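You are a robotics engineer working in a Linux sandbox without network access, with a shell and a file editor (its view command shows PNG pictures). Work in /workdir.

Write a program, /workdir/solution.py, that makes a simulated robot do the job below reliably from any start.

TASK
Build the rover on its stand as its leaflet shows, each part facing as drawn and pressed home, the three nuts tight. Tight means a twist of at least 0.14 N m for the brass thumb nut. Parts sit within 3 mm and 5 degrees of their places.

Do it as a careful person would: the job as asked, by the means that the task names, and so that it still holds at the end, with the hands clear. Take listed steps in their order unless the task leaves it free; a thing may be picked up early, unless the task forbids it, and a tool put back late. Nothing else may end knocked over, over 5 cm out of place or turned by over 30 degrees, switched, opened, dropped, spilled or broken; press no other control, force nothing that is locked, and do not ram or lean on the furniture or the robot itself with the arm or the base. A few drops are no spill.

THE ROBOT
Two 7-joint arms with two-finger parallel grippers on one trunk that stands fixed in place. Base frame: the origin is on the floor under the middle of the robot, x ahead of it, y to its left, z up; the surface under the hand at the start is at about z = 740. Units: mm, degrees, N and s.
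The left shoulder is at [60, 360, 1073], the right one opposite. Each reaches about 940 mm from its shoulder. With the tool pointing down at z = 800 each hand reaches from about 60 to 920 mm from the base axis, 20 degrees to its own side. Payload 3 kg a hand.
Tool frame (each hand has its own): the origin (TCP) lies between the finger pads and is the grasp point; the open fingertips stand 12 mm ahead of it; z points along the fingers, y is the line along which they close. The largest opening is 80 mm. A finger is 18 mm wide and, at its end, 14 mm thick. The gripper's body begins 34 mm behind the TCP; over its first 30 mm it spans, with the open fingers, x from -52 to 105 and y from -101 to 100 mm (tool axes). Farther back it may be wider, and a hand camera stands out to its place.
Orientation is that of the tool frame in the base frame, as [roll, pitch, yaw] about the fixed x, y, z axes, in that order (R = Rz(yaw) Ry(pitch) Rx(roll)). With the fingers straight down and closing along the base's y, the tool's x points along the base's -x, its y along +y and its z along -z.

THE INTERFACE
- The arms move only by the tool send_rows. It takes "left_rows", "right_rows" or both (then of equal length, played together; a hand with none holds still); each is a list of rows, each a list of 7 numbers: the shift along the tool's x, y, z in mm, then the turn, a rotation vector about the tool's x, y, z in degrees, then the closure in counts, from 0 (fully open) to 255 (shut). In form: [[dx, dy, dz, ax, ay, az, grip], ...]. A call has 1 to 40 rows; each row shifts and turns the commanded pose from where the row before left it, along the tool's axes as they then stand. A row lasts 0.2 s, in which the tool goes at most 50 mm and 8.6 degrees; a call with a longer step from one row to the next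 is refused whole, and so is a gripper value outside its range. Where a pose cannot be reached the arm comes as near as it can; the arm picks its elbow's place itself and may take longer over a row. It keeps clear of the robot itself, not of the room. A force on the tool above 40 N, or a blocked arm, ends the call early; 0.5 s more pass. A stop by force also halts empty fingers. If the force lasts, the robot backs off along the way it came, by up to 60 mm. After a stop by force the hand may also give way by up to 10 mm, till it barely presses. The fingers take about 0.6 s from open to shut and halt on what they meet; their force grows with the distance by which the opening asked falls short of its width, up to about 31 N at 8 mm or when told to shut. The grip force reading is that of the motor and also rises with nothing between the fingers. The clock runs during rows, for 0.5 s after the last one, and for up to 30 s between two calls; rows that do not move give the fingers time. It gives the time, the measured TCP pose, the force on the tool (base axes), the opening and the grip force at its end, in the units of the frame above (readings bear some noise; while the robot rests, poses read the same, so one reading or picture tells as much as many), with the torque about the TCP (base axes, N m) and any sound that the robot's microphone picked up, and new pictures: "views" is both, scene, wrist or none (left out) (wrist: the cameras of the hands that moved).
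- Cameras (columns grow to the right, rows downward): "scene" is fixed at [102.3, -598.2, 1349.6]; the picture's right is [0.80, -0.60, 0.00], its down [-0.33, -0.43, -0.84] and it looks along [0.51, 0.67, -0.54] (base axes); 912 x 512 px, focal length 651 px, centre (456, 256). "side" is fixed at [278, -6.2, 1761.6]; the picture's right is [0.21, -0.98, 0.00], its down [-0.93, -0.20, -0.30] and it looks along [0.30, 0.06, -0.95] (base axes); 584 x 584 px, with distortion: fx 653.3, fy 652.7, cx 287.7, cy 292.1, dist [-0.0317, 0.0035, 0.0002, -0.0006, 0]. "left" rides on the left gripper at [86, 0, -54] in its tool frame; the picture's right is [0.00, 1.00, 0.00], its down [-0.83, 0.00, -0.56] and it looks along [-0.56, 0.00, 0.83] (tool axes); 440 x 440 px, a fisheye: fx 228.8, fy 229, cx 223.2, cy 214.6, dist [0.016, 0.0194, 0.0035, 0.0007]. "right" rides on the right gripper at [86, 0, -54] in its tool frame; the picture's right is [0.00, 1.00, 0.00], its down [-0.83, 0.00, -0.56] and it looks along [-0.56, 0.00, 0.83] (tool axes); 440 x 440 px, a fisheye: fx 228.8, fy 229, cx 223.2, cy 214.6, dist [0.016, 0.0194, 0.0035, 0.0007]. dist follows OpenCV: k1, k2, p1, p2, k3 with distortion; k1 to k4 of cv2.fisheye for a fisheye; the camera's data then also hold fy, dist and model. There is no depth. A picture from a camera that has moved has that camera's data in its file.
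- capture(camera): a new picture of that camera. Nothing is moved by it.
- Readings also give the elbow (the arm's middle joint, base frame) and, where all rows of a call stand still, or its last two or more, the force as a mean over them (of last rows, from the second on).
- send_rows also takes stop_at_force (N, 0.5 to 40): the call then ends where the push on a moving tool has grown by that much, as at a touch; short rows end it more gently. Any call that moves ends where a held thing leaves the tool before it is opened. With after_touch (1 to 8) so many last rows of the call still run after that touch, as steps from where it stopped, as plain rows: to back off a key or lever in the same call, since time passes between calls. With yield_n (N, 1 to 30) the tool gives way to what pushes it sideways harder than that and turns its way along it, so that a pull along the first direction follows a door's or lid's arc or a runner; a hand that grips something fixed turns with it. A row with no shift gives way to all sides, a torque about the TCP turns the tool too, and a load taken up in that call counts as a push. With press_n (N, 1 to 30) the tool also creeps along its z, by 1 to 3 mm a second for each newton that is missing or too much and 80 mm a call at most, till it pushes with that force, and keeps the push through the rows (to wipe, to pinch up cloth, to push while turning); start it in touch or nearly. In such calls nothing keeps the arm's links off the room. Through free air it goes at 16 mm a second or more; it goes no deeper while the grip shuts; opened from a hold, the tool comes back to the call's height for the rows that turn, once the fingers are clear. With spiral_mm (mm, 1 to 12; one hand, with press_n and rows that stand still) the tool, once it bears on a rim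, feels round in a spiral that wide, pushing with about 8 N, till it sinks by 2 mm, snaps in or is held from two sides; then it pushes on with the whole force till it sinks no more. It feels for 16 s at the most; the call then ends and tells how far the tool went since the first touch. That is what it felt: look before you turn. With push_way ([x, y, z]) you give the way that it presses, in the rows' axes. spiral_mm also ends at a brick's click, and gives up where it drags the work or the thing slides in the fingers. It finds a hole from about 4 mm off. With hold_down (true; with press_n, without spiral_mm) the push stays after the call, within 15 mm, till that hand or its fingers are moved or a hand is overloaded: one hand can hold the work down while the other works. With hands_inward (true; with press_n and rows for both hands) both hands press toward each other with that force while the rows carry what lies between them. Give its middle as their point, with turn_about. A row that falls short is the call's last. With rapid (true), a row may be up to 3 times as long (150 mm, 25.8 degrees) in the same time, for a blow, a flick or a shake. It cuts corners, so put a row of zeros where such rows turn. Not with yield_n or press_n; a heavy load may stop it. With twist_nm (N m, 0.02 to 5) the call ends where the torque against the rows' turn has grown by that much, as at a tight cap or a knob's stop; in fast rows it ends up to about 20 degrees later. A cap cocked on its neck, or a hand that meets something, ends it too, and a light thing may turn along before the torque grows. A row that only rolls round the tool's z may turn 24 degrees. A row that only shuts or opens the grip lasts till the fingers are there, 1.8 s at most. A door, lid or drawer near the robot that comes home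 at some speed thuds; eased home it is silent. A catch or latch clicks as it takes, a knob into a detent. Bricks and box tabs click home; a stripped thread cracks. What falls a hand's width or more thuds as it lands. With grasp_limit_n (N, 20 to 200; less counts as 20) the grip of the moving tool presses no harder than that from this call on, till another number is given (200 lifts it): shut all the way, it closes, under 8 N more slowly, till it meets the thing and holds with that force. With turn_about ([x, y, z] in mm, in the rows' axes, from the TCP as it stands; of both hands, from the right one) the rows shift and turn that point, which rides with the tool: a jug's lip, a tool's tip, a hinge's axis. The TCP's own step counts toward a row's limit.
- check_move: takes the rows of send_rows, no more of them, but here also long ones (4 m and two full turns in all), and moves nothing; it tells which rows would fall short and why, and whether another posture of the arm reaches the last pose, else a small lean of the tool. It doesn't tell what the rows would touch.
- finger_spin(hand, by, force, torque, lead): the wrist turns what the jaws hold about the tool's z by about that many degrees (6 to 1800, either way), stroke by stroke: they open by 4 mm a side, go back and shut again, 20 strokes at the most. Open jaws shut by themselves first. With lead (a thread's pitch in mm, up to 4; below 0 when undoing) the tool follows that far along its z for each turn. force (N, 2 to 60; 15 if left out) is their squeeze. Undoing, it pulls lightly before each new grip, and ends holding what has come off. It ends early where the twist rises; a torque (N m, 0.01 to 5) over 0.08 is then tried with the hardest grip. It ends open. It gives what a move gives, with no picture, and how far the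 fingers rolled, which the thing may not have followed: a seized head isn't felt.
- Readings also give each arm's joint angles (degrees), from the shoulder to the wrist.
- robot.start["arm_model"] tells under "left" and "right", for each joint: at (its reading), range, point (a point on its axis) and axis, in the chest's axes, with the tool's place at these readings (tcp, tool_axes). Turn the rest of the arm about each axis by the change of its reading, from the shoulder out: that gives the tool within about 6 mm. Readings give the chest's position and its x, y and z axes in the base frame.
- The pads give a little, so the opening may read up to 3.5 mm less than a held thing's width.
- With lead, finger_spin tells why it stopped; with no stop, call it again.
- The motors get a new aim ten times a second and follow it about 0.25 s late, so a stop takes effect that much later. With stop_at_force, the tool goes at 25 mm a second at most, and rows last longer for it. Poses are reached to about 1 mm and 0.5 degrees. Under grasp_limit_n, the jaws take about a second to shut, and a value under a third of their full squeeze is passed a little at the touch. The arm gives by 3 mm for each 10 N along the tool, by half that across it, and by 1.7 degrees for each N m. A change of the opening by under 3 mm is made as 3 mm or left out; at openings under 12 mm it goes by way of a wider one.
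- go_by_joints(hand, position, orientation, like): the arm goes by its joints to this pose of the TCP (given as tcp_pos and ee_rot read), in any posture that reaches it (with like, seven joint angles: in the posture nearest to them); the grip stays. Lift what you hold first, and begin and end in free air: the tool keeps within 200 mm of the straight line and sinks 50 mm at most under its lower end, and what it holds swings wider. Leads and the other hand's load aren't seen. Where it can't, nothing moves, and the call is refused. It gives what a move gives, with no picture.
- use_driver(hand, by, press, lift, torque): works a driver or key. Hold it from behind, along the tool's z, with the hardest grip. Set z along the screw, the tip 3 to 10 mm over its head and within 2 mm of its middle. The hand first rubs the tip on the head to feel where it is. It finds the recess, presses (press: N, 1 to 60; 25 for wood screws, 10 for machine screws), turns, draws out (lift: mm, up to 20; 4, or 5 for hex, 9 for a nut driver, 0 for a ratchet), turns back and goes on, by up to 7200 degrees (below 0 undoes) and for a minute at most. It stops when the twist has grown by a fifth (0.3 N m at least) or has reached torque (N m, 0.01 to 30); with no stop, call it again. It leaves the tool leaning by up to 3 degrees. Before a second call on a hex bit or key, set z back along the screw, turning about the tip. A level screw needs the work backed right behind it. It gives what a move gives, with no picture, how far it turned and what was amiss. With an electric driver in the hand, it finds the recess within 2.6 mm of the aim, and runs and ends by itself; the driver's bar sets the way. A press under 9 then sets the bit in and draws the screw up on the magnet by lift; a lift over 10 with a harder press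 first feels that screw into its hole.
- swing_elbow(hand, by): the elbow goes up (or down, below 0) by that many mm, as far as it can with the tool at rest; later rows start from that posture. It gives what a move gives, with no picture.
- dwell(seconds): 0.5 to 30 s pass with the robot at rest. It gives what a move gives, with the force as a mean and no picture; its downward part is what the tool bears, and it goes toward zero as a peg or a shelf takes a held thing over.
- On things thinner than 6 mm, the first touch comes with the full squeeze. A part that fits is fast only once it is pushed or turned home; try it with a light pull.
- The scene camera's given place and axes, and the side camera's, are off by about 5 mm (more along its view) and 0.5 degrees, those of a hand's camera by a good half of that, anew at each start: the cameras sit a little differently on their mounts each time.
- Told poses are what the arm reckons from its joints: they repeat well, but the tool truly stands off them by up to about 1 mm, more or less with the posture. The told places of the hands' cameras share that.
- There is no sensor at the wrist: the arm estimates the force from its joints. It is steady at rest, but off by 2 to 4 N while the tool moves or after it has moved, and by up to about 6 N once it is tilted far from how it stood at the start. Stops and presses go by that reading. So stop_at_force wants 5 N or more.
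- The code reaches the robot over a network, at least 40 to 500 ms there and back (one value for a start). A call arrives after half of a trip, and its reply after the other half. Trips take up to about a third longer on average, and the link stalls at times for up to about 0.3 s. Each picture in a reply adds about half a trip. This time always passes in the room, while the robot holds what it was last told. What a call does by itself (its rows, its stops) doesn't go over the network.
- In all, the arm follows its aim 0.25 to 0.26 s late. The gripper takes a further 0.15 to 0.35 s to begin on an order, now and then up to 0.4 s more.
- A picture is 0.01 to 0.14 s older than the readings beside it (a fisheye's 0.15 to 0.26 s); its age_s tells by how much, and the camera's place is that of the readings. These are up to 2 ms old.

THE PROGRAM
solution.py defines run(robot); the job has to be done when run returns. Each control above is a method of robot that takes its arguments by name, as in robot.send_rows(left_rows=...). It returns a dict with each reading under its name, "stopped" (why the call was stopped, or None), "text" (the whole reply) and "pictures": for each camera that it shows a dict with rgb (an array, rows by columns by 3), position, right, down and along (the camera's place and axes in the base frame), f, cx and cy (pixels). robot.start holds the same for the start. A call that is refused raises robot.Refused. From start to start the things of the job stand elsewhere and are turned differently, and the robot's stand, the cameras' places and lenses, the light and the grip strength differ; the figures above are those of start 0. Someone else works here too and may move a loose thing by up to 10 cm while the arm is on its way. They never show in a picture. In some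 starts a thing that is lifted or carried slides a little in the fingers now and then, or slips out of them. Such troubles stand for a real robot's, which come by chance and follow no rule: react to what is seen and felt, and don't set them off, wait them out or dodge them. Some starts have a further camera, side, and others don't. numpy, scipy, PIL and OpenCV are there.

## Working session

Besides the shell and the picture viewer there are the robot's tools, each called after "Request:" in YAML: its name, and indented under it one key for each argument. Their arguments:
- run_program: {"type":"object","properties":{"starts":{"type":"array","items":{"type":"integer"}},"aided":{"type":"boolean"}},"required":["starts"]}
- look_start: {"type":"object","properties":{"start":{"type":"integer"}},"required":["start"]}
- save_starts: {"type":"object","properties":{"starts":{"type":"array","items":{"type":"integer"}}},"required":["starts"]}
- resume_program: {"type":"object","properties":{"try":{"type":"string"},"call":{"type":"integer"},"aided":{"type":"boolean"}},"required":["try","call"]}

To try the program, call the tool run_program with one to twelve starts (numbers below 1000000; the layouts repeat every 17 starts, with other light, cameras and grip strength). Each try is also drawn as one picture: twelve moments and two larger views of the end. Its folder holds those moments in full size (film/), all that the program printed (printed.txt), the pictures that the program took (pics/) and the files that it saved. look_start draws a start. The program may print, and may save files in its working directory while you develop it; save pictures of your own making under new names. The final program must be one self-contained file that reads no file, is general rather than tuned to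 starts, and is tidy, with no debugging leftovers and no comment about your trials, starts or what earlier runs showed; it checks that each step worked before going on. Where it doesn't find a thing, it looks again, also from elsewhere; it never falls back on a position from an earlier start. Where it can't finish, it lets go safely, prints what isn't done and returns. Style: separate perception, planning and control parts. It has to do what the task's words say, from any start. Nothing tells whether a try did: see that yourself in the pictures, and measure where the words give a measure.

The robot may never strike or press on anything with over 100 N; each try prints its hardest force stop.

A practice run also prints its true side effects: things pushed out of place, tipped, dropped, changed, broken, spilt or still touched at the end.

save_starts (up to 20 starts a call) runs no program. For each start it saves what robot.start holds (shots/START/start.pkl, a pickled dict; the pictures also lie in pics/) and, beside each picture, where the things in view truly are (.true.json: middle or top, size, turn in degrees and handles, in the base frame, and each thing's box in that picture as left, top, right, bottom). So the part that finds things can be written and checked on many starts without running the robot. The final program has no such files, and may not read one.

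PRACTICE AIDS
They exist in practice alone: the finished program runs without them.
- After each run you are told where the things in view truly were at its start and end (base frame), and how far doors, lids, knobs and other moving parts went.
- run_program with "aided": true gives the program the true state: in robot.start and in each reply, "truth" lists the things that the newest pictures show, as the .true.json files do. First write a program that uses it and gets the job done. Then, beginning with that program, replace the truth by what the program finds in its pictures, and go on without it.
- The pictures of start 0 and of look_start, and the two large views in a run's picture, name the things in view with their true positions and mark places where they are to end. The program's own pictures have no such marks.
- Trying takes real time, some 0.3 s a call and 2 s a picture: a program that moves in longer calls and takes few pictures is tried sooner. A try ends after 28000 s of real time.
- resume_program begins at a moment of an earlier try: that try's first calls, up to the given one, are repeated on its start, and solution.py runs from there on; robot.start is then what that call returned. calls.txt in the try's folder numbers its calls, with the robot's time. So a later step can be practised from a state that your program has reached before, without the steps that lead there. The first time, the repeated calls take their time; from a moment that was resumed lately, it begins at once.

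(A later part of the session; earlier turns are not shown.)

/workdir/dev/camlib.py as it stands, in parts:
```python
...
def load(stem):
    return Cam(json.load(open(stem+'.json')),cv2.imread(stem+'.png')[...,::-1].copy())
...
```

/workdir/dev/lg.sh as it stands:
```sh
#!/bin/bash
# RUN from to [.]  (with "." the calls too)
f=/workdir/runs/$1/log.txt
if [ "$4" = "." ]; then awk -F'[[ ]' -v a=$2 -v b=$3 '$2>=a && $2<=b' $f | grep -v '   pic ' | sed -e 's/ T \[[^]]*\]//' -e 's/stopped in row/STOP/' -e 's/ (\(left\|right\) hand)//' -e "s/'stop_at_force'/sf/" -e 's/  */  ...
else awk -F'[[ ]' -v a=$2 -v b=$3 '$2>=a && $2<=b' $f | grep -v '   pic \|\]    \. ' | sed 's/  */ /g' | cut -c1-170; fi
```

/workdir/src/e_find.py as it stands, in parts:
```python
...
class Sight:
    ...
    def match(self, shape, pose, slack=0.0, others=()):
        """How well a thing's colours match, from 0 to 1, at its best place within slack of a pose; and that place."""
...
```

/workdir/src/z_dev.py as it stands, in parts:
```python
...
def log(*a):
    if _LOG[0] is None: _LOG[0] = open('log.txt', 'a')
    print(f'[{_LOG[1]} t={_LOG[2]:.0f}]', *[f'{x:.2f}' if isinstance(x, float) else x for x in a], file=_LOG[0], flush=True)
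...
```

```bash
cd /workdir && sed -n 280,330p src/h_job.py; ls runs; python3 - <<'E'
import pickle
L=pickle.load(open('/workdir/dev/layouts.pkl','rb'))
for t in L[0]: print({k:v for k,v in t.items() if k in('name','centre','yaw','size')})
E
```

```text
        return gap @ self.work.chassis[:3, :3] @ step.way

    def offer(self, arm, step, place):
        """Bring the load before its seat and aim it there by a picture."""
        way, seat = self.work.chassis[:3, :3] @ step.way, inverse(self.work.chassis) @ place.part
        hover = step.entry + 8 if step.kind == "wheel" else step.entry + 14
        goal = self.work.chassis @ seat @ inverse(arm.load.pose)
        if apart(arm.aim, goal)[0] > hover + 6:
            self.travel(arm, moved(goal, -way * hover))
        else:
            arm.move(moved(arm.aim, way * (self.depth(arm, step) - hover)), step=4, stop_at_force=9)
        self.recheck_load(arm)
        goal = self.work.chassis @ seat @ inverse(arm.load.pose)
        if max(apart(goal, place.tool)) > 3:
            grasp, planner = Grasp(inverse(arm.load.pose), arm.load.grasp.width, 0, 0, 0), self.planner()
            hold = planner.hold(arm.side, grasp, lookalikes(step.kind, self.work.seat(step)), planner.RELEASE_GAPS, self.ways(step))
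            log('  replanned hold', hold.cost, place.cost)  #dev
            if hold.cost > place.cost + 3:
                raise Setback("the part has slid too far in the fingers")
            if max(apart(goal, hold.tool)) > 10:
                return self.offer(arm, step, hold)
            place = hold
        arm.move(moved(goal, -way * hover))
        arm.settle(moved(goal, -way * (step.entry + 2.5)))
        return place

    def enter(self, arm, step):
        """Feel the load into its socket or onto its stud, and press it home.  Tells whether it is there."""
        way = self.work.chassis[:3, :3] @ step.way
        for _ in range(2):
            arm.feel(way * (self.depth(arm, step) + 2))
            self.check_load(arm)
            log('  felt', step.name, self.depth(arm, step))  #dev
            if self.depth(arm, step) > step.inside - 0.5 and not arm.snapped:
                arm.spiral(way, 14 if step.snaps else 8, 3.5)
                self.check_load(arm)
                log('  spiral', step.name, self.depth(arm, step), 'lateral', six(inverse(self.work.seat(step)) @ arm.pose @ arm.load.pose)[:3], arm.snapped)  #dev
            inside = self.depth(arm, step) < step.inside
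            if step.snaps and (inside or arm.snapped):
                arm.push(way, (14, 20, 24, 28, 31, 31))
                log('  pressed', step.name, self.depth(arm, step), arm.snapped)  #dev
                return arm.snapped
            if inside or self.depth(arm, step) > step.entry - 3:
                return inside
        return False

    def insert(self, arm, step, place):
        arm.snapped = False
        for _ in range(3):
            place = self.offer(arm, step, place)
            if self.enter(arm, step):
002_start2
003_start0
004_start0
005_start0
006_start0
007_start0
007_start17
008_start0
008_start12
008_start13
008_start14
008_start17
008_start2
008_start22
008_start34
008_start4
008_start7
008_start8
008_start9
009_start0
009_start17
009_start34
009_start51
009_start68
010_start0
010_start4
010_start7
011_start102
011_start103
011_start104
011_start105
011_start107
011_start108
011_start109
011_start110
011_start111
011_start112
011_start113
011_start114
{'name': 'controller deck', 'centre': [739.0, 272.0, 750.0], 'size': [100.0, 112.0, 21.0], 'yaw': -91.0}
{'name': 'spacer sleeve', 'centre': [620.0, -192.0, 754.0], 'size': [14.0, 14.0, 28.0], 'yaw': -126.0}
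{'name': 'spacer sleeve', 'centre': [525.0, 17.0, 754.0], 'size': [14.0, 14.0, 28.0], 'yaw': -173.0}
{'name': 'spacer sleeve', 'centre': [548.0, 172.0, 754.0], 'size': [14.0, 14.0, 28.0], 'yaw': 18.0}
{'name': 'yellow gear motor', 'centre': [613.0, 308.0, 751.0], 'size': [19.0, 64.0, 22.0], 'yaw': 98.0}
{'name': 'rover wheel', 'centre': [606.0, 195.0, 771.0], 'size': [56.0, 56.0, 18.0], 'yaw': 0.0}
{'name': 'battery', 'centre': [539.0, 302.0, 747.0], 'size': [50.0, 14.0, 14.0], 'yaw': -74.0}
{'name': 'blue gear motor', 'centre': [493.0, -108.0, 751.0], 'size': [19.0, 64.0, 22.0], 'yaw': -42.0}
{'name': 'rover wheel', 'centre': [606.0, -135.0, 771.0], 'size': [56.0, 56.0, 18.0], 'yaw': -180.0}
{'name': 'battery', 'centre': [475.0, 159.0, 747.0], 'size': [50.0, 14.0, 14.0], 'yaw': -117.0}
{'name': 'brass thumb nut', 'centre': [751.0, -111.0, 748.0], 'size': [22.0, 22.0, 16.0], 'yaw': -59.0}
{'name': 'brass thumb nut', 'centre': [491.0, -251.0, 748.0], 'size': [22.0, 22.0, 16.0], 'yaw': 114.0}
{'name': 'brass thumb nut', 'centre': [685.0, -128.0, 748.0], 'size': [22.0, 22.0, 16.0], 'yaw': -168.0}
{'name': 'driver module', 'centre': [757.0, -258.0, 750.0], 'size': [22.0, 34.0, 21.0], 'yaw': -96.0}
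{'name': 'radio module', 'centre': [574.0, -77.0, 760.0], 'size': [22.0, 34.0, 40.0], 'yaw': 115.0}
{'name': 'range sensor', 'centre': [518.0, 91.0, 754.0], 'size': [44.0, 14.0, 29.0], 'yaw': -136.0}
```

View /workdir/start0/pics/000_scene.png

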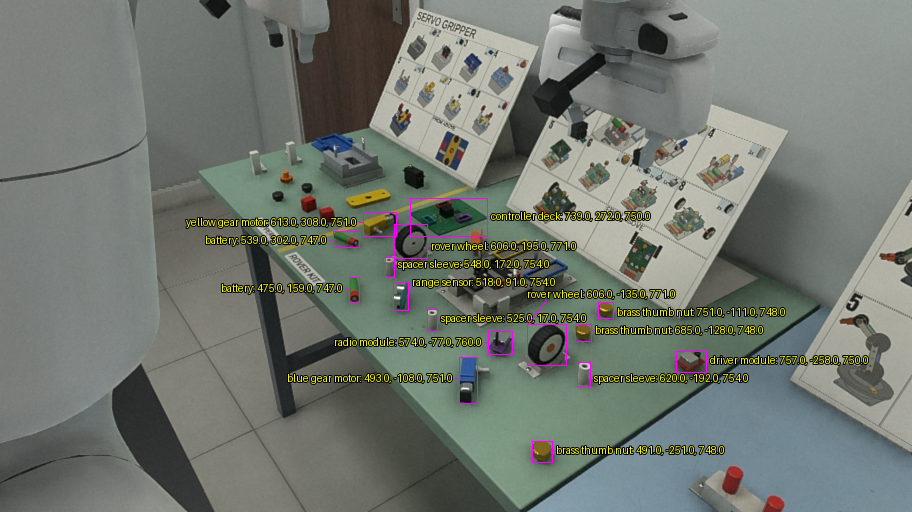

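```bash
cd /workdir && for s in 102 109 110 112; do echo == $s; grep -h 'twist\|stroke\|seat .* nut' runs/011_start$s/log.txt | grep -v '\]    \. ' | cut -c1-260; done
```

```text
== 102
[347 t=468] stroke 2.52 left 0 230 250
[349 t=469] seat rear nut 0.94 [ 0.9 -0.6  5.8 -0.1  0.6 -0.1] rover [-1.  -0.   0.1 -0.2 -0.1  0.1]
[356 t=482]   twist test 0 True t: 482.4 | left_tcp_pos: [737.7, 30.4, 829.2] | left_ee_rot: [179.9, 0.0, -169.7] | left_ft_force: [2.3, -1.2, -1.0] | left_torque: [-0.14, 0.09, 0.26] | left_gripper_width: 20.3 | left_gripper_force: 36.3 | left_joint angles: [
[413 t=576]   twist test 9 False t: 576.2 | left_tcp_pos: [737.4, 30.1, 823.3] | left_ee_rot: [-179.8, 0.3, -130.7] | left_ft_force: [1.9, 1.1, 0.5] | left_torque: [-0.27, 0.08, -0.02] | left_gripper_width: 20.3 | left_gripper_force: 35.8 | left_joint angles: 
[416 t=581]   twists [-0.02, 0.01, 0.01, -0.02, 0.0, -0.02, 0.0, -0.01, 0.14, 0.09]
[419 t=584] seat rear nut 0.98 [ 0.3  0.  -0.7  0.6 -0.3  0.8] rover [-0.3  0.6  0.1 -0.  -0.  -0.8]
[450 t=629] stroke 2.48 right 0 30 250
[452 t=630] seat left nut 0.96 [ 0.5  0.9  5.2  0.   0.7 -0.4] rover [ 0.3 -0.7  0.1  0.  -0.1  0.4]
[458 t=644]   twist test 0 True t: 643.9 | left_tcp_pos: [369.5, 499.4, 1009.8] | left_ee_rot: [180.0, 0.1, -164.9] | left_ft_force: [0.1, 0.0, -0.2] | left_torque: [0.0, 0.09, 0.06] | left_gripper_width: 27.5 | left_gripper_force: 0.1 | left_joint angles: [-1
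[519 t=739]   twist test 9 False t: 739.2 | left_tcp_pos: [369.5, 499.5, 1009.8] | left_ee_rot: [180.0, 0.1, -164.9] | left_ft_force: [0.6, 2.0, 0.0] | left_torque: [-0.28, 0.2, 0.09] | left_gripper_width: 27.5 | left_gripper_force: 0.0 | left_joint angles: [-
[522 t=744]   twists [0.01, -0.04, 0.03, -0.02, -0.04, 0.02, 0.01, 0.08, 0.02, 0.2]
[525 t=746] seat left nut 0.99 [-0.5  0.9  1.4 -0.3  0.1  0.5] rover [ 0.5 -1.   0.2 -0.1 -0.  -0.5]
[531 t=760]   twist test 0 False t: 759.8 | left_tcp_pos: [369.5, 499.5, 1009.8] | left_ee_rot: [180.0, 0.1, -164.9] | left_ft_force: [1.1, 1.9, -0.3] | left_torque: [-0.2, 0.19, 0.11] | left_gripper_width: 27.5 | left_gripper_force: 0.1 | left_joint angles: [
[553 t=793]   twist test 3 False t: 792.7 | left_tcp_pos: [369.4, 499.4, 1009.8] | left_ee_rot: [180.0, 0.1, -164.9] | left_ft_force: [0.2, -0.6, -0.3] | left_torque: [-0.02, 0.13, 0.08] | left_gripper_width: 27.5 | left_gripper_force: 0.0 | left_joint angles:
[556 t=798]   twists [0.07, 0.19, 0.04, 0.22]
[559 t=800] seat left nut 0.99 [ 0.3  0.4  0.2 -0.1  0.3 -0. ] rover [ 0.1 -0.1  0.  -0.1 -0.   0. ]
[582 t=830] stroke 2.50 left 0 220 240
[584 t=831] seat right nut 1.00 [ 0.6 -0.2  4.8 -0.9 -0.1 -0.6] rover [-0.1 -0.   0.   0.  -0.1  0.6]
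[596 t=855]   twist test 0 True t: 854.8 | left_tcp_pos: [656.0, -10.4, 829.3] | left_ee_rot: [-180.0, 0.1, 179.9] | left_ft_force: [6.1, -1.9, -0.7] | left_torque: [-0.13, 0.18, 0.1] | left_gripper_width: 20.4 | left_gripper_force: 35.6 | left_joint angles: [
[673 t=970]   twist test 10 False t: 969.8 | left_tcp_pos: [656.4, -10.9, 822.8] | left_ee_rot: [179.9, 0.0, -141.1] | left_ft_force: [1.0, 0.9, -0.8] | left_torque: [-0.2, 0.09, -0.05] | left_gripper_width: 20.4 | left_gripper_force: 35.8 | left_joint angles:
[676 t=975]   twists [-0.02, -0.04, -0.01, 0.12, -0.02, 0.01, -0.01, -0.03, -0.02, 0.09, -0.02]
[679 t=977] seat right nut 0.95 [ 0.2 -1.3  1.3 -0.   0.2  0.6] rover [-0.   0.6  0.1  0.1 -0.1 -0.6]
[694 t=1008]   twist test 0 False t: 1008.2 | left_tcp_pos: [656.3, -10.7, 824.2] | left_ee_rot: [179.9, 0.1, -140.5] | left_ft_force: [2.7, -0.4, 0.3] | left_torque: [-0.18, 0.33, 0.08] | left_gripper_width: 20.4 | left_gripper_force: 35.9 | left_joint angles
[717 t=1043]   twist test 3 False t: 1042.8 | left_tcp_pos: [656.3, -10.6, 822.6] | left_ee_rot: [-180.0, -0.1, -140.5] | left_ft_force: [1.8, -1.3, -0.8] | left_torque: [-0.16, 0.21, 0.21] | left_gripper_width: 20.6 | left_gripper_force: 35.9 | left_joint ang
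[720 t=1048]   twists [0.01, 0.05, 0.06, -0.02]
[723 t=1050] seat right nut 0.95 [-0.3 -1.   0.4  0.1  0.2  0.1] rover [-0.   0.   0.   0.1 -0.1 -0.1]
== 109
[410 t=634] stroke 3.07 right 0 10 240
[412 t=635] seat rear nut 0.90 [ 0.  -0.1  6.2  0.  -0.8  0.3] rover [ 0.8 -1.1  0.  -0.  -0.3 -0.3]
[419 t=649]   twist test 0 False t: 648.9 | left_tcp_pos: [370.0, 500.3, 1010.4] | left_ee_rot: [-180.0, -0.1, -165.1] | left_ft_force: [-0.7, 0.3, 1.4] | left_torque: [-0.09, -0.02, -0.06] | left_gripper_width: 24.3 | left_gripper_force: 0.0 | left_joint angl
[483 t=756]   twist test 10 False t: 755.7 | left_tcp_pos: [370.0, 500.4, 1010.4] | left_ee_rot: [-180.0, -0.1, -165.1] | left_ft_force: [0.7, -0.2, -0.5] | left_torque: [-0.15, 0.09, -0.03] | left_gripper_width: 24.3 | left_gripper_force: 0.1 | left_joint ang
[486 t=760]   twists [-0.01, 0.03, -0.02, -0.03, -0.04, -0.04, 0.04, -0.02, 0.01, 0.17, 0.2]
[489 t=763] seat rear nut 0.92 [-0.7  0.3  1.6 -1.4  0.1  0.6] rover [ 0.6 -0.2  0.  -0.1 -0.1 -0.6]
[497 t=780]   twist test 0 False t: 779.5 | left_tcp_pos: [370.0, 500.3, 1010.4] | left_ee_rot: [-180.0, -0.1, -165.1] | left_ft_force: [-0.1, -0.1, -0.3] | left_torque: [-0.08, -0.06, -0.02] | left_gripper_width: 24.3 | left_gripper_force: 0.1 | left_joint an
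[520 t=816]   twist test 3 False t: 816.1 | left_tcp_pos: [370.0, 500.4, 1010.4] | left_ee_rot: [-180.0, -0.1, -165.1] | left_ft_force: [-1.7, 0.5, -0.2] | left_torque: [-0.16, -0.32, -0.04] | left_gripper_width: 24.3 | left_gripper_force: 0.0 | left_joint ang
[523 t=822]   twists [0.1, 0.08, -0.05, 0.08]
[526 t=824] seat rear nut 0.92 [-0.1 -0.   0.6 -1.  -0.2  0.1] rover [-0.  -0.3  0.1 -0.1 -0.1 -0.1]
[550 t=857] stroke 2.47 right 0 20 250
[552 t=858] seat left nut 0.97 [ 0.4  0.4  4.9 -0.3  0.7 -0.8] rover [ 0.5  0.1  0.1  0.  -0.1  0.8]
[557 t=871]   twist test 0 True t: 870.9 | left_tcp_pos: [369.8, 500.2, 1010.7] | left_ee_rot: [-180.0, -0.1, -165.1] | left_ft_force: [-0.2, 0.3, 0.3] | left_torque: [-0.24, -0.09, 0.01] | left_gripper_width: 24.3 | left_gripper_force: 0.1 | left_joint angles
[616 t=971]   twist test 9 False t: 971.0 | left_tcp_pos: [369.8, 500.3, 1010.6] | left_ee_rot: [-180.0, -0.1, -165.1] | left_ft_force: [0.2, 1.0, 1.0] | left_torque: [-0.19, -0.04, -0.03] | left_gripper_width: 24.3 | left_gripper_force: 0.2 | left_joint angle
[619 t=976]   twists [0.02, 0.01, 0.1, 0.01, -0.06, 0.06, -0.02, -0.03, 0.07, 0.18]
[622 t=978] seat left nut 0.99 [-0.7  1.   1.9  0.  -0.4  0.9] rover [-0.1 -1.7  0.3 -0.  -0.  -0.9]
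[627 t=992]   twist test 0 False t: 991.7 | left_tcp_pos: [369.8, 500.3, 1010.6] | left_ee_rot: [-180.0, -0.1, -165.1] | left_ft_force: [-0.5, 0.5, 0.3] | left_torque: [-0.15, -0.06, 0.07] | left_gripper_width: 24.3 | left_gripper_force: 0.1 | left_joint angle
[646 t=1024]   twist test 3 False t: 1024.4 | left_tcp_pos: [369.8, 500.2, 1010.7] | left_ee_rot: [-180.0, -0.1, -165.1] | left_ft_force: [-0.2, 0.8, -0.4] | left_torque: [-0.29, -0.05, -0.02] | left_gripper_width: 24.3 | left_gripper_force: 0.0 | left_joint a
[649 t=1030]   twists [0.08, 0.26, 0.25, 0.28]
[652 t=1032] seat left nut 0.99 [-0.1  0.3  0.5  0.5  0.2 -0. ] rover [ 0.2 -0.2  0.1 -0.  -0.   0. ]
[675 t=1064] stroke 2.50 right 0 10 240
[677 t=1065] seat right nut 0.99 [-0.2 -0.4  6.   0.4 -0.6 -0.7] rover [ 0.9  0.1  0.2  0.  -0.1  0.7]
[683 t=1079]   twist test 0 True t: 1079.0 | left_tcp_pos: [369.8, 500.2, 1010.7] | left_ee_rot: [-180.0, -0.1, -165.1] | left_ft_force: [0.2, 0.3, 0.4] | left_torque: [-0.19, -0.07, 0.07] | left_gripper_width: 24.3 | left_gripper_force: 0.2 | left_joint angle
[754 t=1197]   twist test 10 False t: 1197.1 | left_tcp_pos: [369.8, 500.3, 1010.6] | left_ee_rot: [-180.0, -0.1, -165.1] | left_ft_force: [-1.2, 1.1, 0.0] | left_torque: [-0.2, -0.33, 0.03] | left_gripper_width: 24.3 | left_gripper_force: 0.1 | left_joint ang
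[757 t=1202]   twists [0.01, 0.02, -0.01, -0.02, -0.08, 0.03, 0.05, -0.02, 0.1, -0.02, 0.04]
[760 t=1205] seat right nut 0.94 [-0.5  0.2  0.8 -0.  -0.8  0.6] rover [ 0.5 -1.   0.1  0.  -0.  -0.6]
== 110
[421 t=696] stroke 2.52 left 0 230 250
[423 t=698] seat rear nut 0.96 [ 1.1 -1.2  4.6 -0.2 -0.1 -0.2] rover [-0.9  0.5  0.1 -0.1 -0.2  0.2]
[431 t=714]   twist test 0 True t: 714.3 | left_tcp_pos: [737.1, 30.2, 829.8] | left_ee_rot: [-179.8, 0.0, -169.7] | left_ft_force: [-0.9, 0.0, 0.6] | left_torque: [-0.07, -0.13, -0.07] | left_gripper_width: 20.4 | left_gripper_force: 36.5 | left_joint angles:
[489 t=820]   twist test 9 False t: 820.4 | left_tcp_pos: [737.1, 29.3, 822.6] | left_ee_rot: [-179.9, -0.1, -131.3] | left_ft_force: [2.9, 0.9, -0.7] | left_torque: [-0.06, -0.05, -0.08] | left_gripper_width: 20.7 | left_gripper_force: 36.6 | left_joint angle
[492 t=826]   twists [-0.08, 0.03, -0.06, 0.02, -0.23, 0.03, -0.01, 0.05, 0.0, 0.03]
[495 t=829] seat rear nut 0.98 [ 0.  -0.1 -0.8  0.8  0.6  0.9] rover [-0.4  0.2  0.1 -0.   0.  -0.9]
[525 t=880] stroke 2.48 right 0 30 250
[527 t=881] seat left nut 0.95 [ 0.8  1.1  4.6 -0.2  0.8 -0.6] rover [ 0.1 -0.8  0.   0.  -0.1  0.6]
[533 t=895]   twist test 0 True t: 895.2 | left_tcp_pos: [370.1, 500.0, 1009.6] | left_ee_rot: [-179.9, 0.1, -164.8] | left_ft_force: [-1.7, 0.6, -0.9] | left_torque: [-0.01, 0.0, 0.02] | left_gripper_width: 27.3 | left_gripper_force: 0.0 | left_joint angles: 
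[597 t=1005]   twist test 9 False t: 1004.6 | left_tcp_pos: [370.0, 500.1, 1009.6] | left_ee_rot: [-179.9, 0.1, -164.8] | left_ft_force: [-0.1, 2.5, -1.5] | left_torque: [-0.27, -0.04, -0.02] | left_gripper_width: 27.3 | left_gripper_force: 0.2 | left_joint an
[600 t=1010]   twists [0.0, 0.04, -0.05, 0.04, 0.03, -0.01, -0.14, 0.0, 0.06, 0.2]
[603 t=1013] seat left nut 0.99 [-0.   0.3  0.3  0.3  0.4  0.6] rover [-0.6 -0.8  0.1 -0.1 -0.  -0.6]
[626 t=1046] stroke 2.50 left 0 220 240
[628 t=1048] seat right nut 1.00 [ 0.4  0.3  3.7 -0.7  0.7 -0.4] rover [ 0.2 -0.3 -0.   0.1 -0.1  0.4]
[641 t=1077]   twist test 0 True t: 1077.2 | left_tcp_pos: [656.5, -10.0, 829.9] | left_ee_rot: [179.9, 0.2, -179.6] | left_ft_force: [1.0, -3.2, 0.0] | left_torque: [-0.01, -0.18, -0.11] | left_gripper_width: 20.4 | left_gripper_force: 35.7 | left_joint angle
[713 t=1201]   twist test 10 False t: 1200.7 | left_tcp_pos: [656.8, -9.7, 822.7] | left_ee_rot: [-179.7, 0.1, -146.5] | left_ft_force: [0.0, 0.4, -2.6] | left_torque: [-0.15, -0.03, 0.0] | left_gripper_width: 20.4 | left_gripper_force: 36.2 | left_joint angle
[716 t=1206]   twists [0.01, -0.02, 0.11, 0.07, -0.15, 0.03, 0.13, 0.16, 0.24, 0.18, 0.17]
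[719 t=1209] seat right nut 0.93 [-0.2 -0.5 -0.1  0.5 -0.5  0.4] rover [ 0.1 -1.3 -0.1  0.1 -0.2 -0.4]
== 112
[353 t=539] stroke 5.03 right -12 270 130
[355 t=540] seat rear nut 0.87 [ 1.6  0.1  5.6 -0.4 -0.4  0.2] rover [-1.1 -1.   0.   0.1 -0.2 -0.2]
[362 t=553]   twist test 0 True t: 553.2 | left_tcp_pos: [369.5, 499.8, 1010.1] | left_ee_rot: [179.9, 0.0, -164.9] | left_ft_force: [0.6, -0.6, -0.9] | left_torque: [0.08, 0.0, 0.04] | left_gripper_width: 24.5 | left_gripper_force: 0.1 | left_joint angles: [-
[457 t=772]   twist test 18 False t: 771.7 | left_tcp_pos: [369.4, 499.9, 1010.0] | left_ee_rot: [179.9, 0.0, -164.9] | left_ft_force: [0.6, -0.1, -0.8] | left_torque: [-0.01, 0.0, 0.02] | left_gripper_width: 24.5 | left_gripper_force: 0.0 | left_joint angles:
[459 t=777]   twists [0.07, -0.02, 0.03, 0.02, -0.01, -0.01, 0.06, 0.0, 0.02, 0.04, 0.02, -0.03, 0.03, -0.02, -0.03, -0.05, 0.18, 0.14, 0.28]
[462 t=780] seat rear nut 0.86 [-0.2  1.1  1.5 -0.   0.3  0.7] rover [ 0.5 -0.6  0.1 -0.1 -0.3 -0.7]
[468 t=792]   twist test 0 False t: 791.9 | left_tcp_pos: [369.5, 499.8, 1010.1] | left_ee_rot: [179.9, 0.0, -164.9] | left_ft_force: [2.0, -0.2, -1.0] | left_torque: [0.0, 0.15, -0.08] | left_gripper_width: 24.5 | left_gripper_force: 0.0 | left_joint angles: 
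[506 t=873]   twist test 6 False t: 872.6 | left_tcp_pos: [369.5, 499.8, 1010.1] | left_ee_rot: [179.9, 0.0, -164.9] | left_ft_force: [2.3, -1.0, 0.5] | left_torque: [0.07, 0.2, -0.1] | left_gripper_width: 24.5 | left_gripper_force: 0.0 | left_joint angles: [-
[508 t=878]   twists [0.11, 0.12, 0.14, 0.14, 0.27, 0.32, 0.04]
[511 t=880] seat rear nut 0.86 [ 0.4  0.4  0.8 -0.5  0.3 -0. ] rover [ 0.3 -0.   0.1 -0.1 -0.2  0. ]
[544 t=938] stroke 2.46 left 0 230 250
[546 t=939] seat left nut 0.99 [-0.3 -0.3  5.5 -0.8 -0.2 -0.1] rover [-0.7  0.2  0.  -0.1 -0.   0.1]
[552 t=951]   twist test 0 False t: 951.4 | left_tcp_pos: [706.7, 20.9, 829.3] | left_ee_rot: [179.5, 0.0, -140.1] | left_ft_force: [-0.5, 0.4, 1.0] | left_torque: [-0.14, -0.01, 0.05] | left_gripper_width: 20.1 | left_gripper_force: 27.7 | left_joint angles: 
[612 t=1051]   twist test 9 False t: 1051.3 | left_tcp_pos: [706.3, 20.6, 822.9] | left_ee_rot: [179.7, 0.2, -131.1] | left_ft_force: [1.1, -0.7, 0.2] | left_torque: [-0.05, 0.15, 0.05] | left_gripper_width: 20.5 | left_gripper_force: 27.9 | left_joint angles:
[615 t=1057]   twists [0.0, -0.01, 0.0, -0.22, -0.08, -0.1, -0.04, 0.02, 0.08, 0.18]
[618 t=1059] seat left nut 0.94 [ 0.5  0.2  1.3  0.2  0.3 -0. ] rover [-0.2  0.6  0.1 -0.1 -0.3  0. ]
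[624 t=1075]   twist test 0 False t: 1075.2 | left_tcp_pos: [707.1, 21.2, 823.7] | left_ee_rot: [179.7, 0.1, -150.4] | left_ft_force: [0.1, 2.2, 0.8] | left_torque: [-0.01, 0.02, -0.04] | left_gripper_width: 20.5 | left_gripper_force: 27.9 | left_joint angles:
[645 t=1111]   twist test 3 False t: 1111.3 | left_tcp_pos: [706.9, 21.1, 822.2] | left_ee_rot: [-180.0, 0.1, -132.2] | left_ft_force: [0.9, -1.9, 0.1] | left_torque: [0.12, 0.11, -0.11] | left_gripper_width: 20.5 | left_gripper_force: 27.5 | left_joint angles
[648 t=1117]   twists [0.14, 0.22, 0.15, 0.21]
[651 t=1119] seat left nut 0.93 [0.1 0.3 0.6 0.  0.5 0. ] rover [ 0.1  0.1  0.  -0.1 -0.3 -0. ]
[695 t=1191] stroke 2.49 right 0 10 240
[697 t=1192] seat right nut 0.87 [-0.2 -0.3  6.2 -0.5 -0.5 -0.5] rover [-0.8  0.2  0.1 -0.1 -0.1  0.5]
[711 t=1222]   twist test 0 True t: 1221.8 | left_tcp_pos: [370.3, 499.8, 1009.8] | left_ee_rot: [179.9, -0.2, -164.8] | left_ft_force: [1.3, 0.2, 1.2] | left_torque: [-0.09, 0.13, -0.05] | left_gripper_width: 26.4 | left_gripper_force: 0.1 | left_joint angles
[778 t=1334]   twist test 10 False t: 1333.5 | left_tcp_pos: [370.3, 499.8, 1009.8] | left_ee_rot: [179.9, -0.2, -164.8] | left_ft_force: [1.6, -1.6, 0.0] | left_torque: [0.07, 0.1, 0.07] | left_gripper_width: 26.4 | left_gripper_force: 0.2 | left_joint angles
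[781 t=1339]   twists [-0.02, -0.01, 0.0, -0.04, 0.04, 0.09, -0.01, -0.03, 0.2, 0.01, 0.12]
[784 t=1342] seat right nut 0.95 [-0.6  0.2  1.6  0.2 -0.9  0.4] rover [ 0.6 -0.9  0.2 -0.  -0.1 -0.4]
[797 t=1373]   twist test 0 True t: 1373.4 | left_tcp_pos: [370.3, 499.7, 1009.8] | left_ee_rot: [179.9, -0.2, -164.8] | left_ft_force: [0.9, 0.6, 0.1] | left_torque: [-0.11, 0.16, -0.01] | left_gripper_width: 26.4 | left_gripper_force: 0.0 | left_joint angles
[819 t=1408]   twist test 3 False t: 1408.5 | left_tcp_pos: [370.3, 499.8, 1009.7] | left_ee_rot: [179.9, -0.2, -164.8] | left_ft_force: [-1.6, -0.3, -0.2] | left_torque: [-0.01, -0.26, 0.06] | left_gripper_width: 26.4 | left_gripper_force: 0.1 | left_joint an
[822 t=1414]   twists [0.19, 0.17, 0.18, 0.11]
[825 t=1416] seat right nut 0.97 [-0.3 -0.2  1.1  0.  -0.7  0. ] rover [ 0.5  0.   0.1 -0.  -0.1 -0. ]
[830 t=1430]   twist test 0 False t: 1429.7 | left_tcp_pos: [370.3, 499.8, 1009.8] | left_ee_rot: [179.9, -0.2, -164.8] | left_ft_force: [1.0, 0.0, 0.3] | left_torque: [-0.06, 0.06, -0.14] | left_gripper_width: 26.4 | left_gripper_force: 0.1 | left_joint angle
[851 t=1464]   twist test 3 False t: 1464.0 | left_tcp_pos: [370.4, 499.8, 1009.8] | left_ee_rot: [179.9, -0.2, -164.8] | left_ft_force: [2.8, 0.0, 1.7] | left_torque: [-0.05, 0.31, -0.03] | left_gripper_width: 26.4 | left_gripper_force: 0.1 | left_joint angle
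[854 t=1469]   twists [0.01, 0.15, 0.15, 0.13]
[857 t=1472] seat right nut 0.95 [-0.1 -0.5  0.6 -0.  -0.5  0. ] rover [-0.2  0.1  0.  -0.1 -0.1 -0. ]
```

```bash
cd /workdir && grep -v '   pic \|\]    \. ' runs/011_start104/log.txt | sed 's/  */ /g' | awk '/===== driver/,0' | cut -c1-200 | head -70; grep 'stock driver' runs/011_start104/log.txt
```

```text
[1127 t=2066] ===== driver module
[1127 t=2066] SETBACK no way to take the part
[1135 t=2077] stock driver [(0.82, [600.0, -60.0], 45)]
[1139 t=2091] take driver [600.3 -60.5 740. ] left cost 10.5 tilt 0 skew 0 width 33.7 pick 1.0 open 50 place 1.2 [607. 38. 0. -8.] [ 583. 35. 0. -145.]
[1146 t=2102] confirm driver 0.88 [ 0.4 -0.5 -0.2]
[1149 t=2108] confirm driver 0.87 [ 0.4 -1. 0.3]
[1152 t=2112] in hand driver 0.88 [ 0.1 0.4 -0.1 0.7 0.2 0.8]
[1159 t=2126] confirm driver 0.78 [-2. 1. 0.3]
[1159 t=2126] take driver [601. -18. 740.] left cost 8.3 tilt 30 skew 0 width 33.7 pick 1.5 open 50 place 4.7 [680. 79. 15. 24.] [706. 56. 35. 92.]
[1163 t=2134] confirm driver 0.90 [ 0.2 1.9 -0.3]
[1166 t=2140] confirm driver 0.83 [-0. 0.4 -0.5]
[1169 t=2143] in hand driver 0.85 [ 0.1 0.7 0.5 -0. 12.8 0.3]
[1175 t=2153] rover [-1.1 -0.3 0.1 -0. -0. -0.1]
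[1175 t=2153] in hand driver 0.85 [ 0.6 -0.4 1.4 -0.4 20.4 0.9]
[1175 t=2153] slide [-1.9 -0.5 1.8 -0.4 20.4 0.9] score 0.85 0.85 width 33.00 33.00
[1175 t=2153] replanned hold inf 4.67
[1175 t=2153] SETBACK the part has slid too far in the fingers
[1183 t=2169] confirm driver 0.56 [-1.4 -5.1 4.8]
[1183 t=2169] stock driver [(0.64, [604.0, 58.0], -133)]
[1183 t=2169] take driver [603.7 57.9 740. ] left cost 8.1 tilt 30 skew 0 width 33.7 pick 1.4 open 50 place 4.5 [658. 78. 6. -9.] [705. 56. 35. 91.]
[1186 t=2178] confirm driver 0.68 [ 0.5 0. -1.5]
[1189 t=2183] confirm driver 0.54 [-0.2 0.3 -0.4]
[1190 t=2186] SETBACK the part isn't between the fingers
[1190 t=2186] take driver [603.3 57.5 740. ] left cost 8.1 tilt 30 skew 0 width 33.7 pick 1.4 open 50 place 4.5 [657. 77. 7. -10.] [705. 56. 35. 91.]
[1194 t=2193] confirm driver 0.67 [-0. 0.5 0.6]
[1197 t=2199] confirm driver 0.56 [-0.3 -0.1 -0.2]
[1198 t=2201] SETBACK the part isn't between the fingers
[1198 t=2201] take driver [603.7 57.2 740. ] left cost 8.1 tilt 30 skew 0 width 33.7 pick 1.4 open 50 place 4.5 [658. 78. 6. -9.] [705. 56. 35. 91.]
[1200 t=2207] confirm driver 0.69 [-0.3 -0. -0.8]
[1203 t=2212] confirm driver 0.56 [-0. -0. -0.6]
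[1204 t=2215] SETBACK the part isn't between the fingers
[1204 t=2215] take driver [603.9 57.4 740. ] left cost 8.1 tilt 30 skew 0 width 33.7 pick 1.4 open 50 place 4.5 [658. 77. 7. -10.] [705. 56. 35. 91.]
[1208 t=2222] confirm driver 0.66 [ 0.1 -0.1 -0.3]
[1211 t=2228] confirm driver 0.56 [ 0.1 0. -0.2]
[1212 t=2230] SETBACK the part isn't between the fingers
[1212 t=2230] take driver [603.7 57.4 740. ] left cost 8.1 tilt 30 skew 0 width 33.7 pick 1.4 open 50 place 4.5 [657. 77. 7. -10.] [705. 56. 35. 91.]
[1216 t=2238] confirm driver 0.68 [ 0.2 0.1 -0.3]
[1219 t=2243] confirm driver 0.55 [-0.3 0.2 0.2]
[1220 t=2245] SETBACK the part isn't between the fingers
[1220 t=2245] take driver [603.6 57.2 740. ] left cost 8.1 tilt 30 skew 0 width 33.7 pick 1.4 open 50 place 4.5 [657. 77. 7. -10.] [705. 56. 35. 91.]
[1224 t=2253] confirm driver 0.67 [-0. 0.1 0.3]
[1227 t=2258] confirm driver 0.56 [-0.2 0.1 -0.4]
[1228 t=2261] SETBACK the part isn't between the fingers
[44 t=67] stock driver [(0.84, [871.0, -122.0], -166)]
[1135 t=2077] stock driver [(0.82, [600.0, -60.0], 45)]
[1183 t=2169] stock driver [(0.64, [604.0, 58.0], -133)]
```

```bash
cd /workdir && python3 dev/vw.py 011_start104 1166,1169,1175,1183,1186,1189 && dev/lg.sh 011_start104 1159 1183 . 170
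```

```text
[1159 t=2126] confirm driver 0.78 [-2. 1. 0.3]
[1159 t=2126] take driver [601. -18. 740.] left cost 8.3 tilt 30 skew 0 width 33.7 pick 1.5 open 50 place 4.7 [680. 79. 15. 24.] [706. 56. 35. 92.]
[1160 t=2132] . l n=23 [605.3 -17.8 817. ] yaw=-180 err=0.5/0.1 w=49.8 F [-0.1 -2.1 -2.1] q [19 57 18 69 1 82 32] 
[1161 t=2133] . l n=1 [605.4 -17.8 817.1] yaw=-180 err=0.4/0.0 w=49.8 F [-0.1 -2.3 -2. ] q [19 57 18 69 0 81 32] 
[1162 t=2134] . l n=1 [605.3 -17.8 817. ] yaw=-180 err=0.5/0.0 w=49.8 F [-0.2 -2. -1.9] q [19 57 18 69 0 81 32] 
[1163 t=2134] confirm driver 0.90 [ 0.2 1.9 -0.3]
[1164 t=2138] . l n=13 {sf: 7} [607.1 -18.5 757.1] yaw=-180 err=0.6/0.1 w=49.8 F [ 0.8 -1.8 -1.2] q [20 64 17 65 0 78 31] 
[1165 t=2140] . l n=1 [607.2 -18.4 757.3] yaw=-180 err=0.6/0.2 w=49.8 F [ 0.8 -1.9 -1.2] q [20 64 17 65 0 78 31] 
[1166 t=2140] confirm driver 0.83 [-0. 0.4 -0.5]
[1167 t=2142] . l n=2 [607.2 -18.4 756.7] yaw=-180 err=0.5/0.2 w=33.0 F [ 0.9 -2.7 -1.7] q [20 64 17 65 0 78 31] 
[1168 t=2143] . l n=1 [607.2 -18.4 756.7] yaw=-180 err=0.5/0.2 w=33.0 F [ 1. -2.5 -1.8] q [20 64 17 65 0 78 31] 
[1169 t=2143] in hand driver 0.85 [ 0.1 0.7 0.5 -0. 12.8 0.3]
[1170 t=2146] . l n=3 [606.8 -17.9 791.5] yaw=-180 err=0.9/0.2 w=33.0 F [ 2.4 -1.6 -4. ] q [19 60 17 67 0 80 32] 
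[1171 t=2147] . l n=4 [606.8 -18.1 882. ] yaw=-180 err=1.1/0.2 w=33.0 F [ 0.6 -2.7 -1.4] q [18 52 18 68 2 87 33] 
[1172 t=2151] . l n=13 [807.9 17.4 883.2] yaw=-90 err=0.8/0.1 w=33.0 F [ 1.5 -2.2 -0.5] q [15 62 9 53 25 57 96] 
[1173 t=2152] . l n=2 [807.8 18. 837.9] yaw=-90 err=1.3/0.3 w=33.0 F [ 2.3 -1.1 -1.6] q [15 67 9 52 25 54 95] 
[1174 t=2153] . l n=1 [807.7 18.2 837.8] yaw=-90 err=1.5/0.4 w=33.0 F [ 2. -1.1 -1.8] q [15 67 9 52 25 54 95] 
[1175 t=2153] rover [-1.1 -0.3 0.1 -0. -0. -0.1]
[1175 t=2153] in hand driver 0.85 [ 0.6 -0.4 1.4 -0.4 20.4 0.9]
[1175 t=2153] slide [-1.9 -0.5 1.8 -0.4 20.4 0.9] score 0.85 0.85 width 33.00 33.00
[1175 t=2153] replanned hold inf 4.67
[1175 t=2153] SETBACK the part has slid too far in the fingers
[1176 t=2156] . l n=2 [807.9 17.6 882.6] yaw=-90 err=0.9/0.4 w=33.0 F [ 2.2 -3.5 -1.7] q [15 62 9 54 25 57 96] 
[1177 t=2160] . l n=18 [611.7 48.8 882.4] yaw=136 err=0.5/0.3 w=33.0 F [ 0.3 -2.4 -4.5] q [ 13 34 20 99 -15 59 -4] 
[1178 t=2162] . l n=4 [611.4 48.5 788.4] yaw=136 err=0.8/0.4 w=33.0 F [ 1.7 -1. -1.3] q [ 15 44 17 98 -18 51 -2] 
[1179 t=2165] . l n=9 {sf: 7} [611.4 48.8 760.9] yaw=136 err=5.0/0.4 w=33.0 F [ 1. -1.4 -0.8] q [ 16 47 16 97 -19 49 -2] STOP 9: touch
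[1180 t=2166] . l n=1 [611.4 48.8 760.8] yaw=136 err=0.1/0.0 w=50.2 F [ 1. -0.9 -1. ] q [ 16 47 16 97 -19 49 -2] 
[1181 t=2168] . l n=5 [611.1 48.9 821. ] yaw=136 err=0.3/0.1 w=50.2 F [-0.9 -2. -1.2] q [ 14 40 18 99 -17 53 -3] 
[1182 t=2169] . l n=1 [611.1 48.8 820.8] yaw=136 err=0.3/0.0 w=50.2 F [-1. -1.9 -1.4] q [ 14 40 18 99 -17 53 -3] 
[1183 t=2169] confirm driver 0.56 [-1.4 -5.1 4.8]
[1183 t=2169] stock driver [(0.64, [604.0, 58.0], -133)]
[1183 t=2169] take driver [603.7 57.9 740. ] left cost 8.1 tilt 30 skew 0 width 33.7 pick 1.4 open 50 place 4.5 [658. 78. 6. -9.] [705. 56. 35. 91.]
```

View /workdir/pics/m.png

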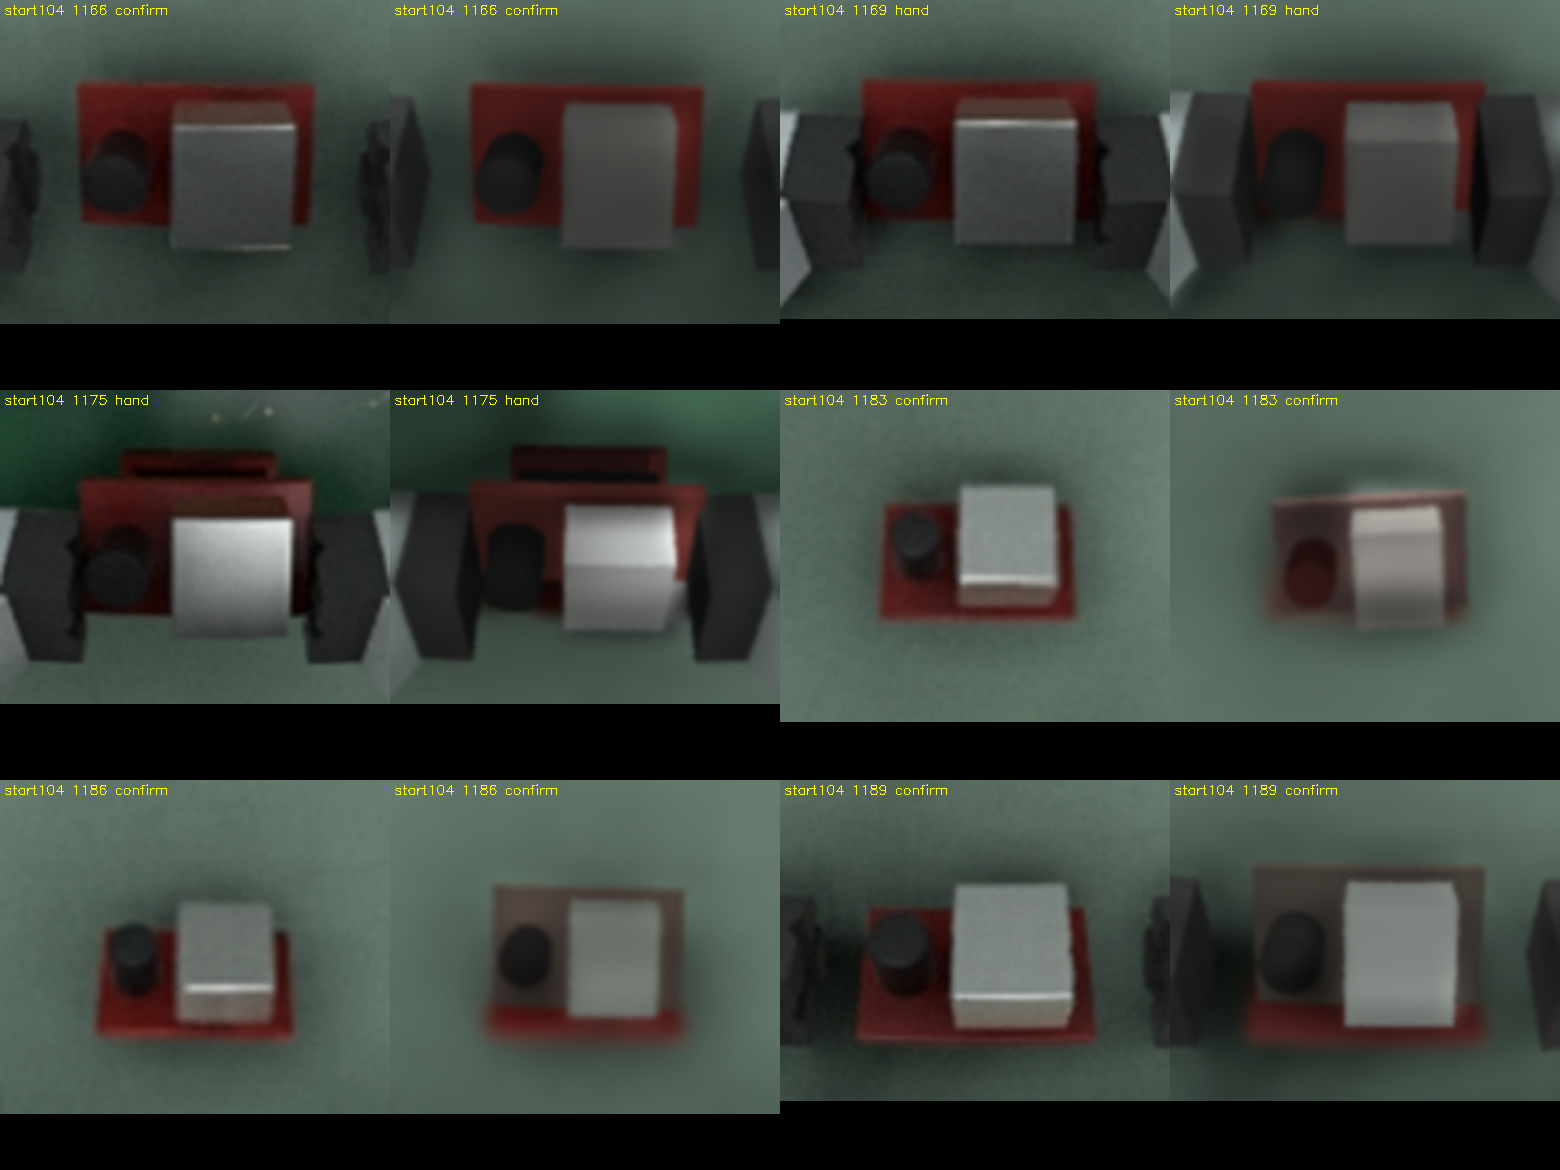

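```bash
cd /workdir && python3 - <<'E'
import re,glob
import numpy as np
for f in sorted(glob.glob('runs/01[01]_start*/log.txt')):
    kind=None; out=[]
    for l in open(f):
        m=re.match(r'\[(\d+) t=(\d+)\] in hand (.*?) ([\d.]+) \[(.*)\]',l)
        if m:
            kind=m[3]; v=np.array(m[5].split(),float); last=(m[1],kind,m[4],v)
            if np.linalg.norm(v[:3])>2.2 or np.linalg.norm(v[3:])>6: out.append(f"{m[1]} {kind} {m[4]} {v[[0,2,4]].tolist()}")
        if 'slipped' in l or 'badly' in l: out.append(l.strip()[:12]+' SLIP '+kind)
    print(f.split('/')[1],'; '.join(out))
E
```

```text
010_start0 [135 t=213]  SLIP yellow motor; [170 t=255]  SLIP yellow motor
010_start4 140 bumper 0.95 [0.2, 1.4, -1.8]
010_start7 [204 t=343]  SLIP bumper; 221 bumper 0.84 [-0.1, 0.1, -7.5]; 227 bumper 0.70 [-0.2, -1.2, 8.6]; 236 bumper 0.72 [-0.2, 0.1, -6.9]; [324 t=553]  SLIP bumper; 356 bumper 0.79 [-0.1, 0.1, 11.3]; 378 bumper 0.72 [-0.5, -2.3, -18.9]; 384 bumper 0.66 [-0.1, 0.3, -9.3]
011_start102 
011_start103 380 nut 0.96 [0.1, 0.6, -9.9]; 383 nut 0.95 [0.2, 1.6, -6.4]; 390 nut 0.98 [0.2, -0.9, 7.1]
011_start104 324 sleeve 0.94 [0.8, 2.1, 4.7]; 826 nut 1.00 [0.1, 0.7, -7.6]; 1109 sensor 0.75 [0.1, 0.3, 6.3]; 1169 driver 0.85 [0.1, 0.5, 12.8]; 1175 driver 0.85 [0.6, 1.4, 20.4]
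011_start105 254 sleeve 0.82 [0.3, 1.4, -7.2]
011_start107 [246 t=453]  SLIP blue motor; 341 sleeve 0.83 [-0.2, -0.9, -6.0]
011_start108 [53 t=92] SE SLIP battery; [340 t=544]  SLIP deck
011_start109 54 driver 0.75 [0.3, 1.0, 13.5]; 343 sleeve 0.89 [0.2, 0.3, 6.4]
011_start110 761 sensor 0.81 [0.5, 1.3, 8.3]
011_start111 394 nut 0.98 [-0.1, -0.0, 6.6]; 438 nut 0.99 [-0.3, -0.7, 11.3]; 444 nut 0.99 [-0.4, -1.0, 9.1]
011_start112 873 sensor 0.84 [0.3, -1.9, -7.0]
011_start113 
011_start114 
```

```bash
cd /workdir && for s in 107 108 114 111; do echo "=== $s"; grep 'SETBACK\|=====\|route faults' runs/011_start$s/log.txt | sed 's/  */ /g; s/SETBACK//; s/=====/#/' | cut -c1-70 | tr '\n' ';' | cut -c1-1800; echo; done
```

```text
=== 107
[48 t=100] route faults 1 back 170 rise 190;[68 t=138] # front battery;[74 t=153] route faults 1 back 170 rise 190;[103 t=201] # rear battery;[133 t=247] # bumper;[138 t=260] route faults 1 back 170 rise 190;[173 t=318] # yellow motor;[182 t=343]  the part isn't where it was;[190 t=358]  the arm fell short;[191 t=359]  the arm fell short;[192 t=361]  the arm fell short;[193 t=362]  the arm fell short;[229 t=420] # blue motor;[230 t=424]  the arm fell short;[246 t=453]  the part slipped out of the fingers;[294 t=549]  the part doesn't go in;[331 t=610] # rear sleeve;[360 t=658] # left sleeve;[385 t=696] # right sleeve;[390 t=703]  the part has moved;[393 t=706]  the part has moved;[402 t=720]  the fingers didn't close on the part;[421 t=760]  the part has moved;[425 t=767]  the part has moved;[433 t=780]  the part isn't between the fingers;[443 t=795]  the part isn't between the fingers;[451 t=808]  the part isn't between the fingers;[459 t=820]  the part isn't between the fingers;

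=== 108
[42 t=55] # front battery;[53 t=92]  the part slipped out of the fingers;[80 t=127] # rear battery;[124 t=196] # bumper;[155 t=241] # yellow motor;[189 t=302] # blue motor;[226 t=363] # rear sleeve;[253 t=396] # left sleeve;[285 t=449] # right sleeve;[289 t=455]  the part isn't where it was;[290 t=458]  the arm fell short;[291 t=459]  the arm fell short;[323 t=514] # deck;[340 t=544]  the part slipped out of the fingers;[371 t=584] # rear nut;[520 t=834] # left nut;[625 t=1022] # right nut;[625 t=1022]  no way to take the part;[642 t=1050]  no way to take the part;[651 t=1062]  no way to take the part;[660 t=1074]  no way to take the part;[669 t=1086]  no way to take the part;[679 t=1099]  no way to take the part;[688 t=1110]  no way to take the part;[697 t=1122]  no way to take the part;[706 t=1133]  no way to take the part;

=== 114
[61 t=107] # front battery;[88 t=141] # rear battery;[118 t=200] route faults 1 back 170 rise 190;[120 t=206]  the arm fell short;[120 t=206] route faults 1 back 170 rise 190;[149 t=246] # bumper;[188 t=315] # yellow motor;[249 t=426] # blue motor;[277 t=461] # rear sleeve;[305 t=504] # left sleeve;[330 t=539] # right sleeve;[358 t=578] # deck;[367 t=598]  the part isn't where it was;[379 t=617]  the part isn't where it was;[390 t=635]  the part isn't where it was;[401 t=653]  the part isn't where it was;[413 t=672]  the part isn't where it was;[425 t=690]  the part isn't where it was;[437 t=709]  the part isn't where it was;[449 t=728]  the part isn't where it was;[459 t=744]  the part isn't where it was;

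=== 111
[43 t=61] # front battery;[78 t=148] # rear battery;[105 t=185] # bumper;[136 t=229] # yellow motor;[183 t=304] # blue motor;[186 t=316] route faults 1 back 170 rise 190;[216 t=358] # rear sleeve;[217 t=362]  the arm fell short;[218 t=364]  the arm fell short;[247 t=411] # left sleeve;[272 t=449] # right sleeve;[301 t=493] # deck;[302 t=497]  the arm fell short;[303 t=498]  the arm fell short;[304 t=500]  the arm fell short;[308 t=508] route faults 1 back 170 rise 190;[354 t=581] # rear nut;[384 t=629]  something is in the way of the hand;[428 t=714]  the fingers didn't close on the nut;[444 t=736]  the part has slid too far in the fingers;[765 t=1317] # left nut;[791 t=1349]  the arm fell short;[815 t=1380]  the arm fell short;[843 t=1416]  the arm fell short;[868 t=1445]  the arm fell short;[892 t=1474]  the arm fell short;[915 t=1502]  the arm fell short;[944 t=1537]  the arm fell short;[973 t=1570]  the arm fell short;[998 t=1598]  the arm fell short;
```

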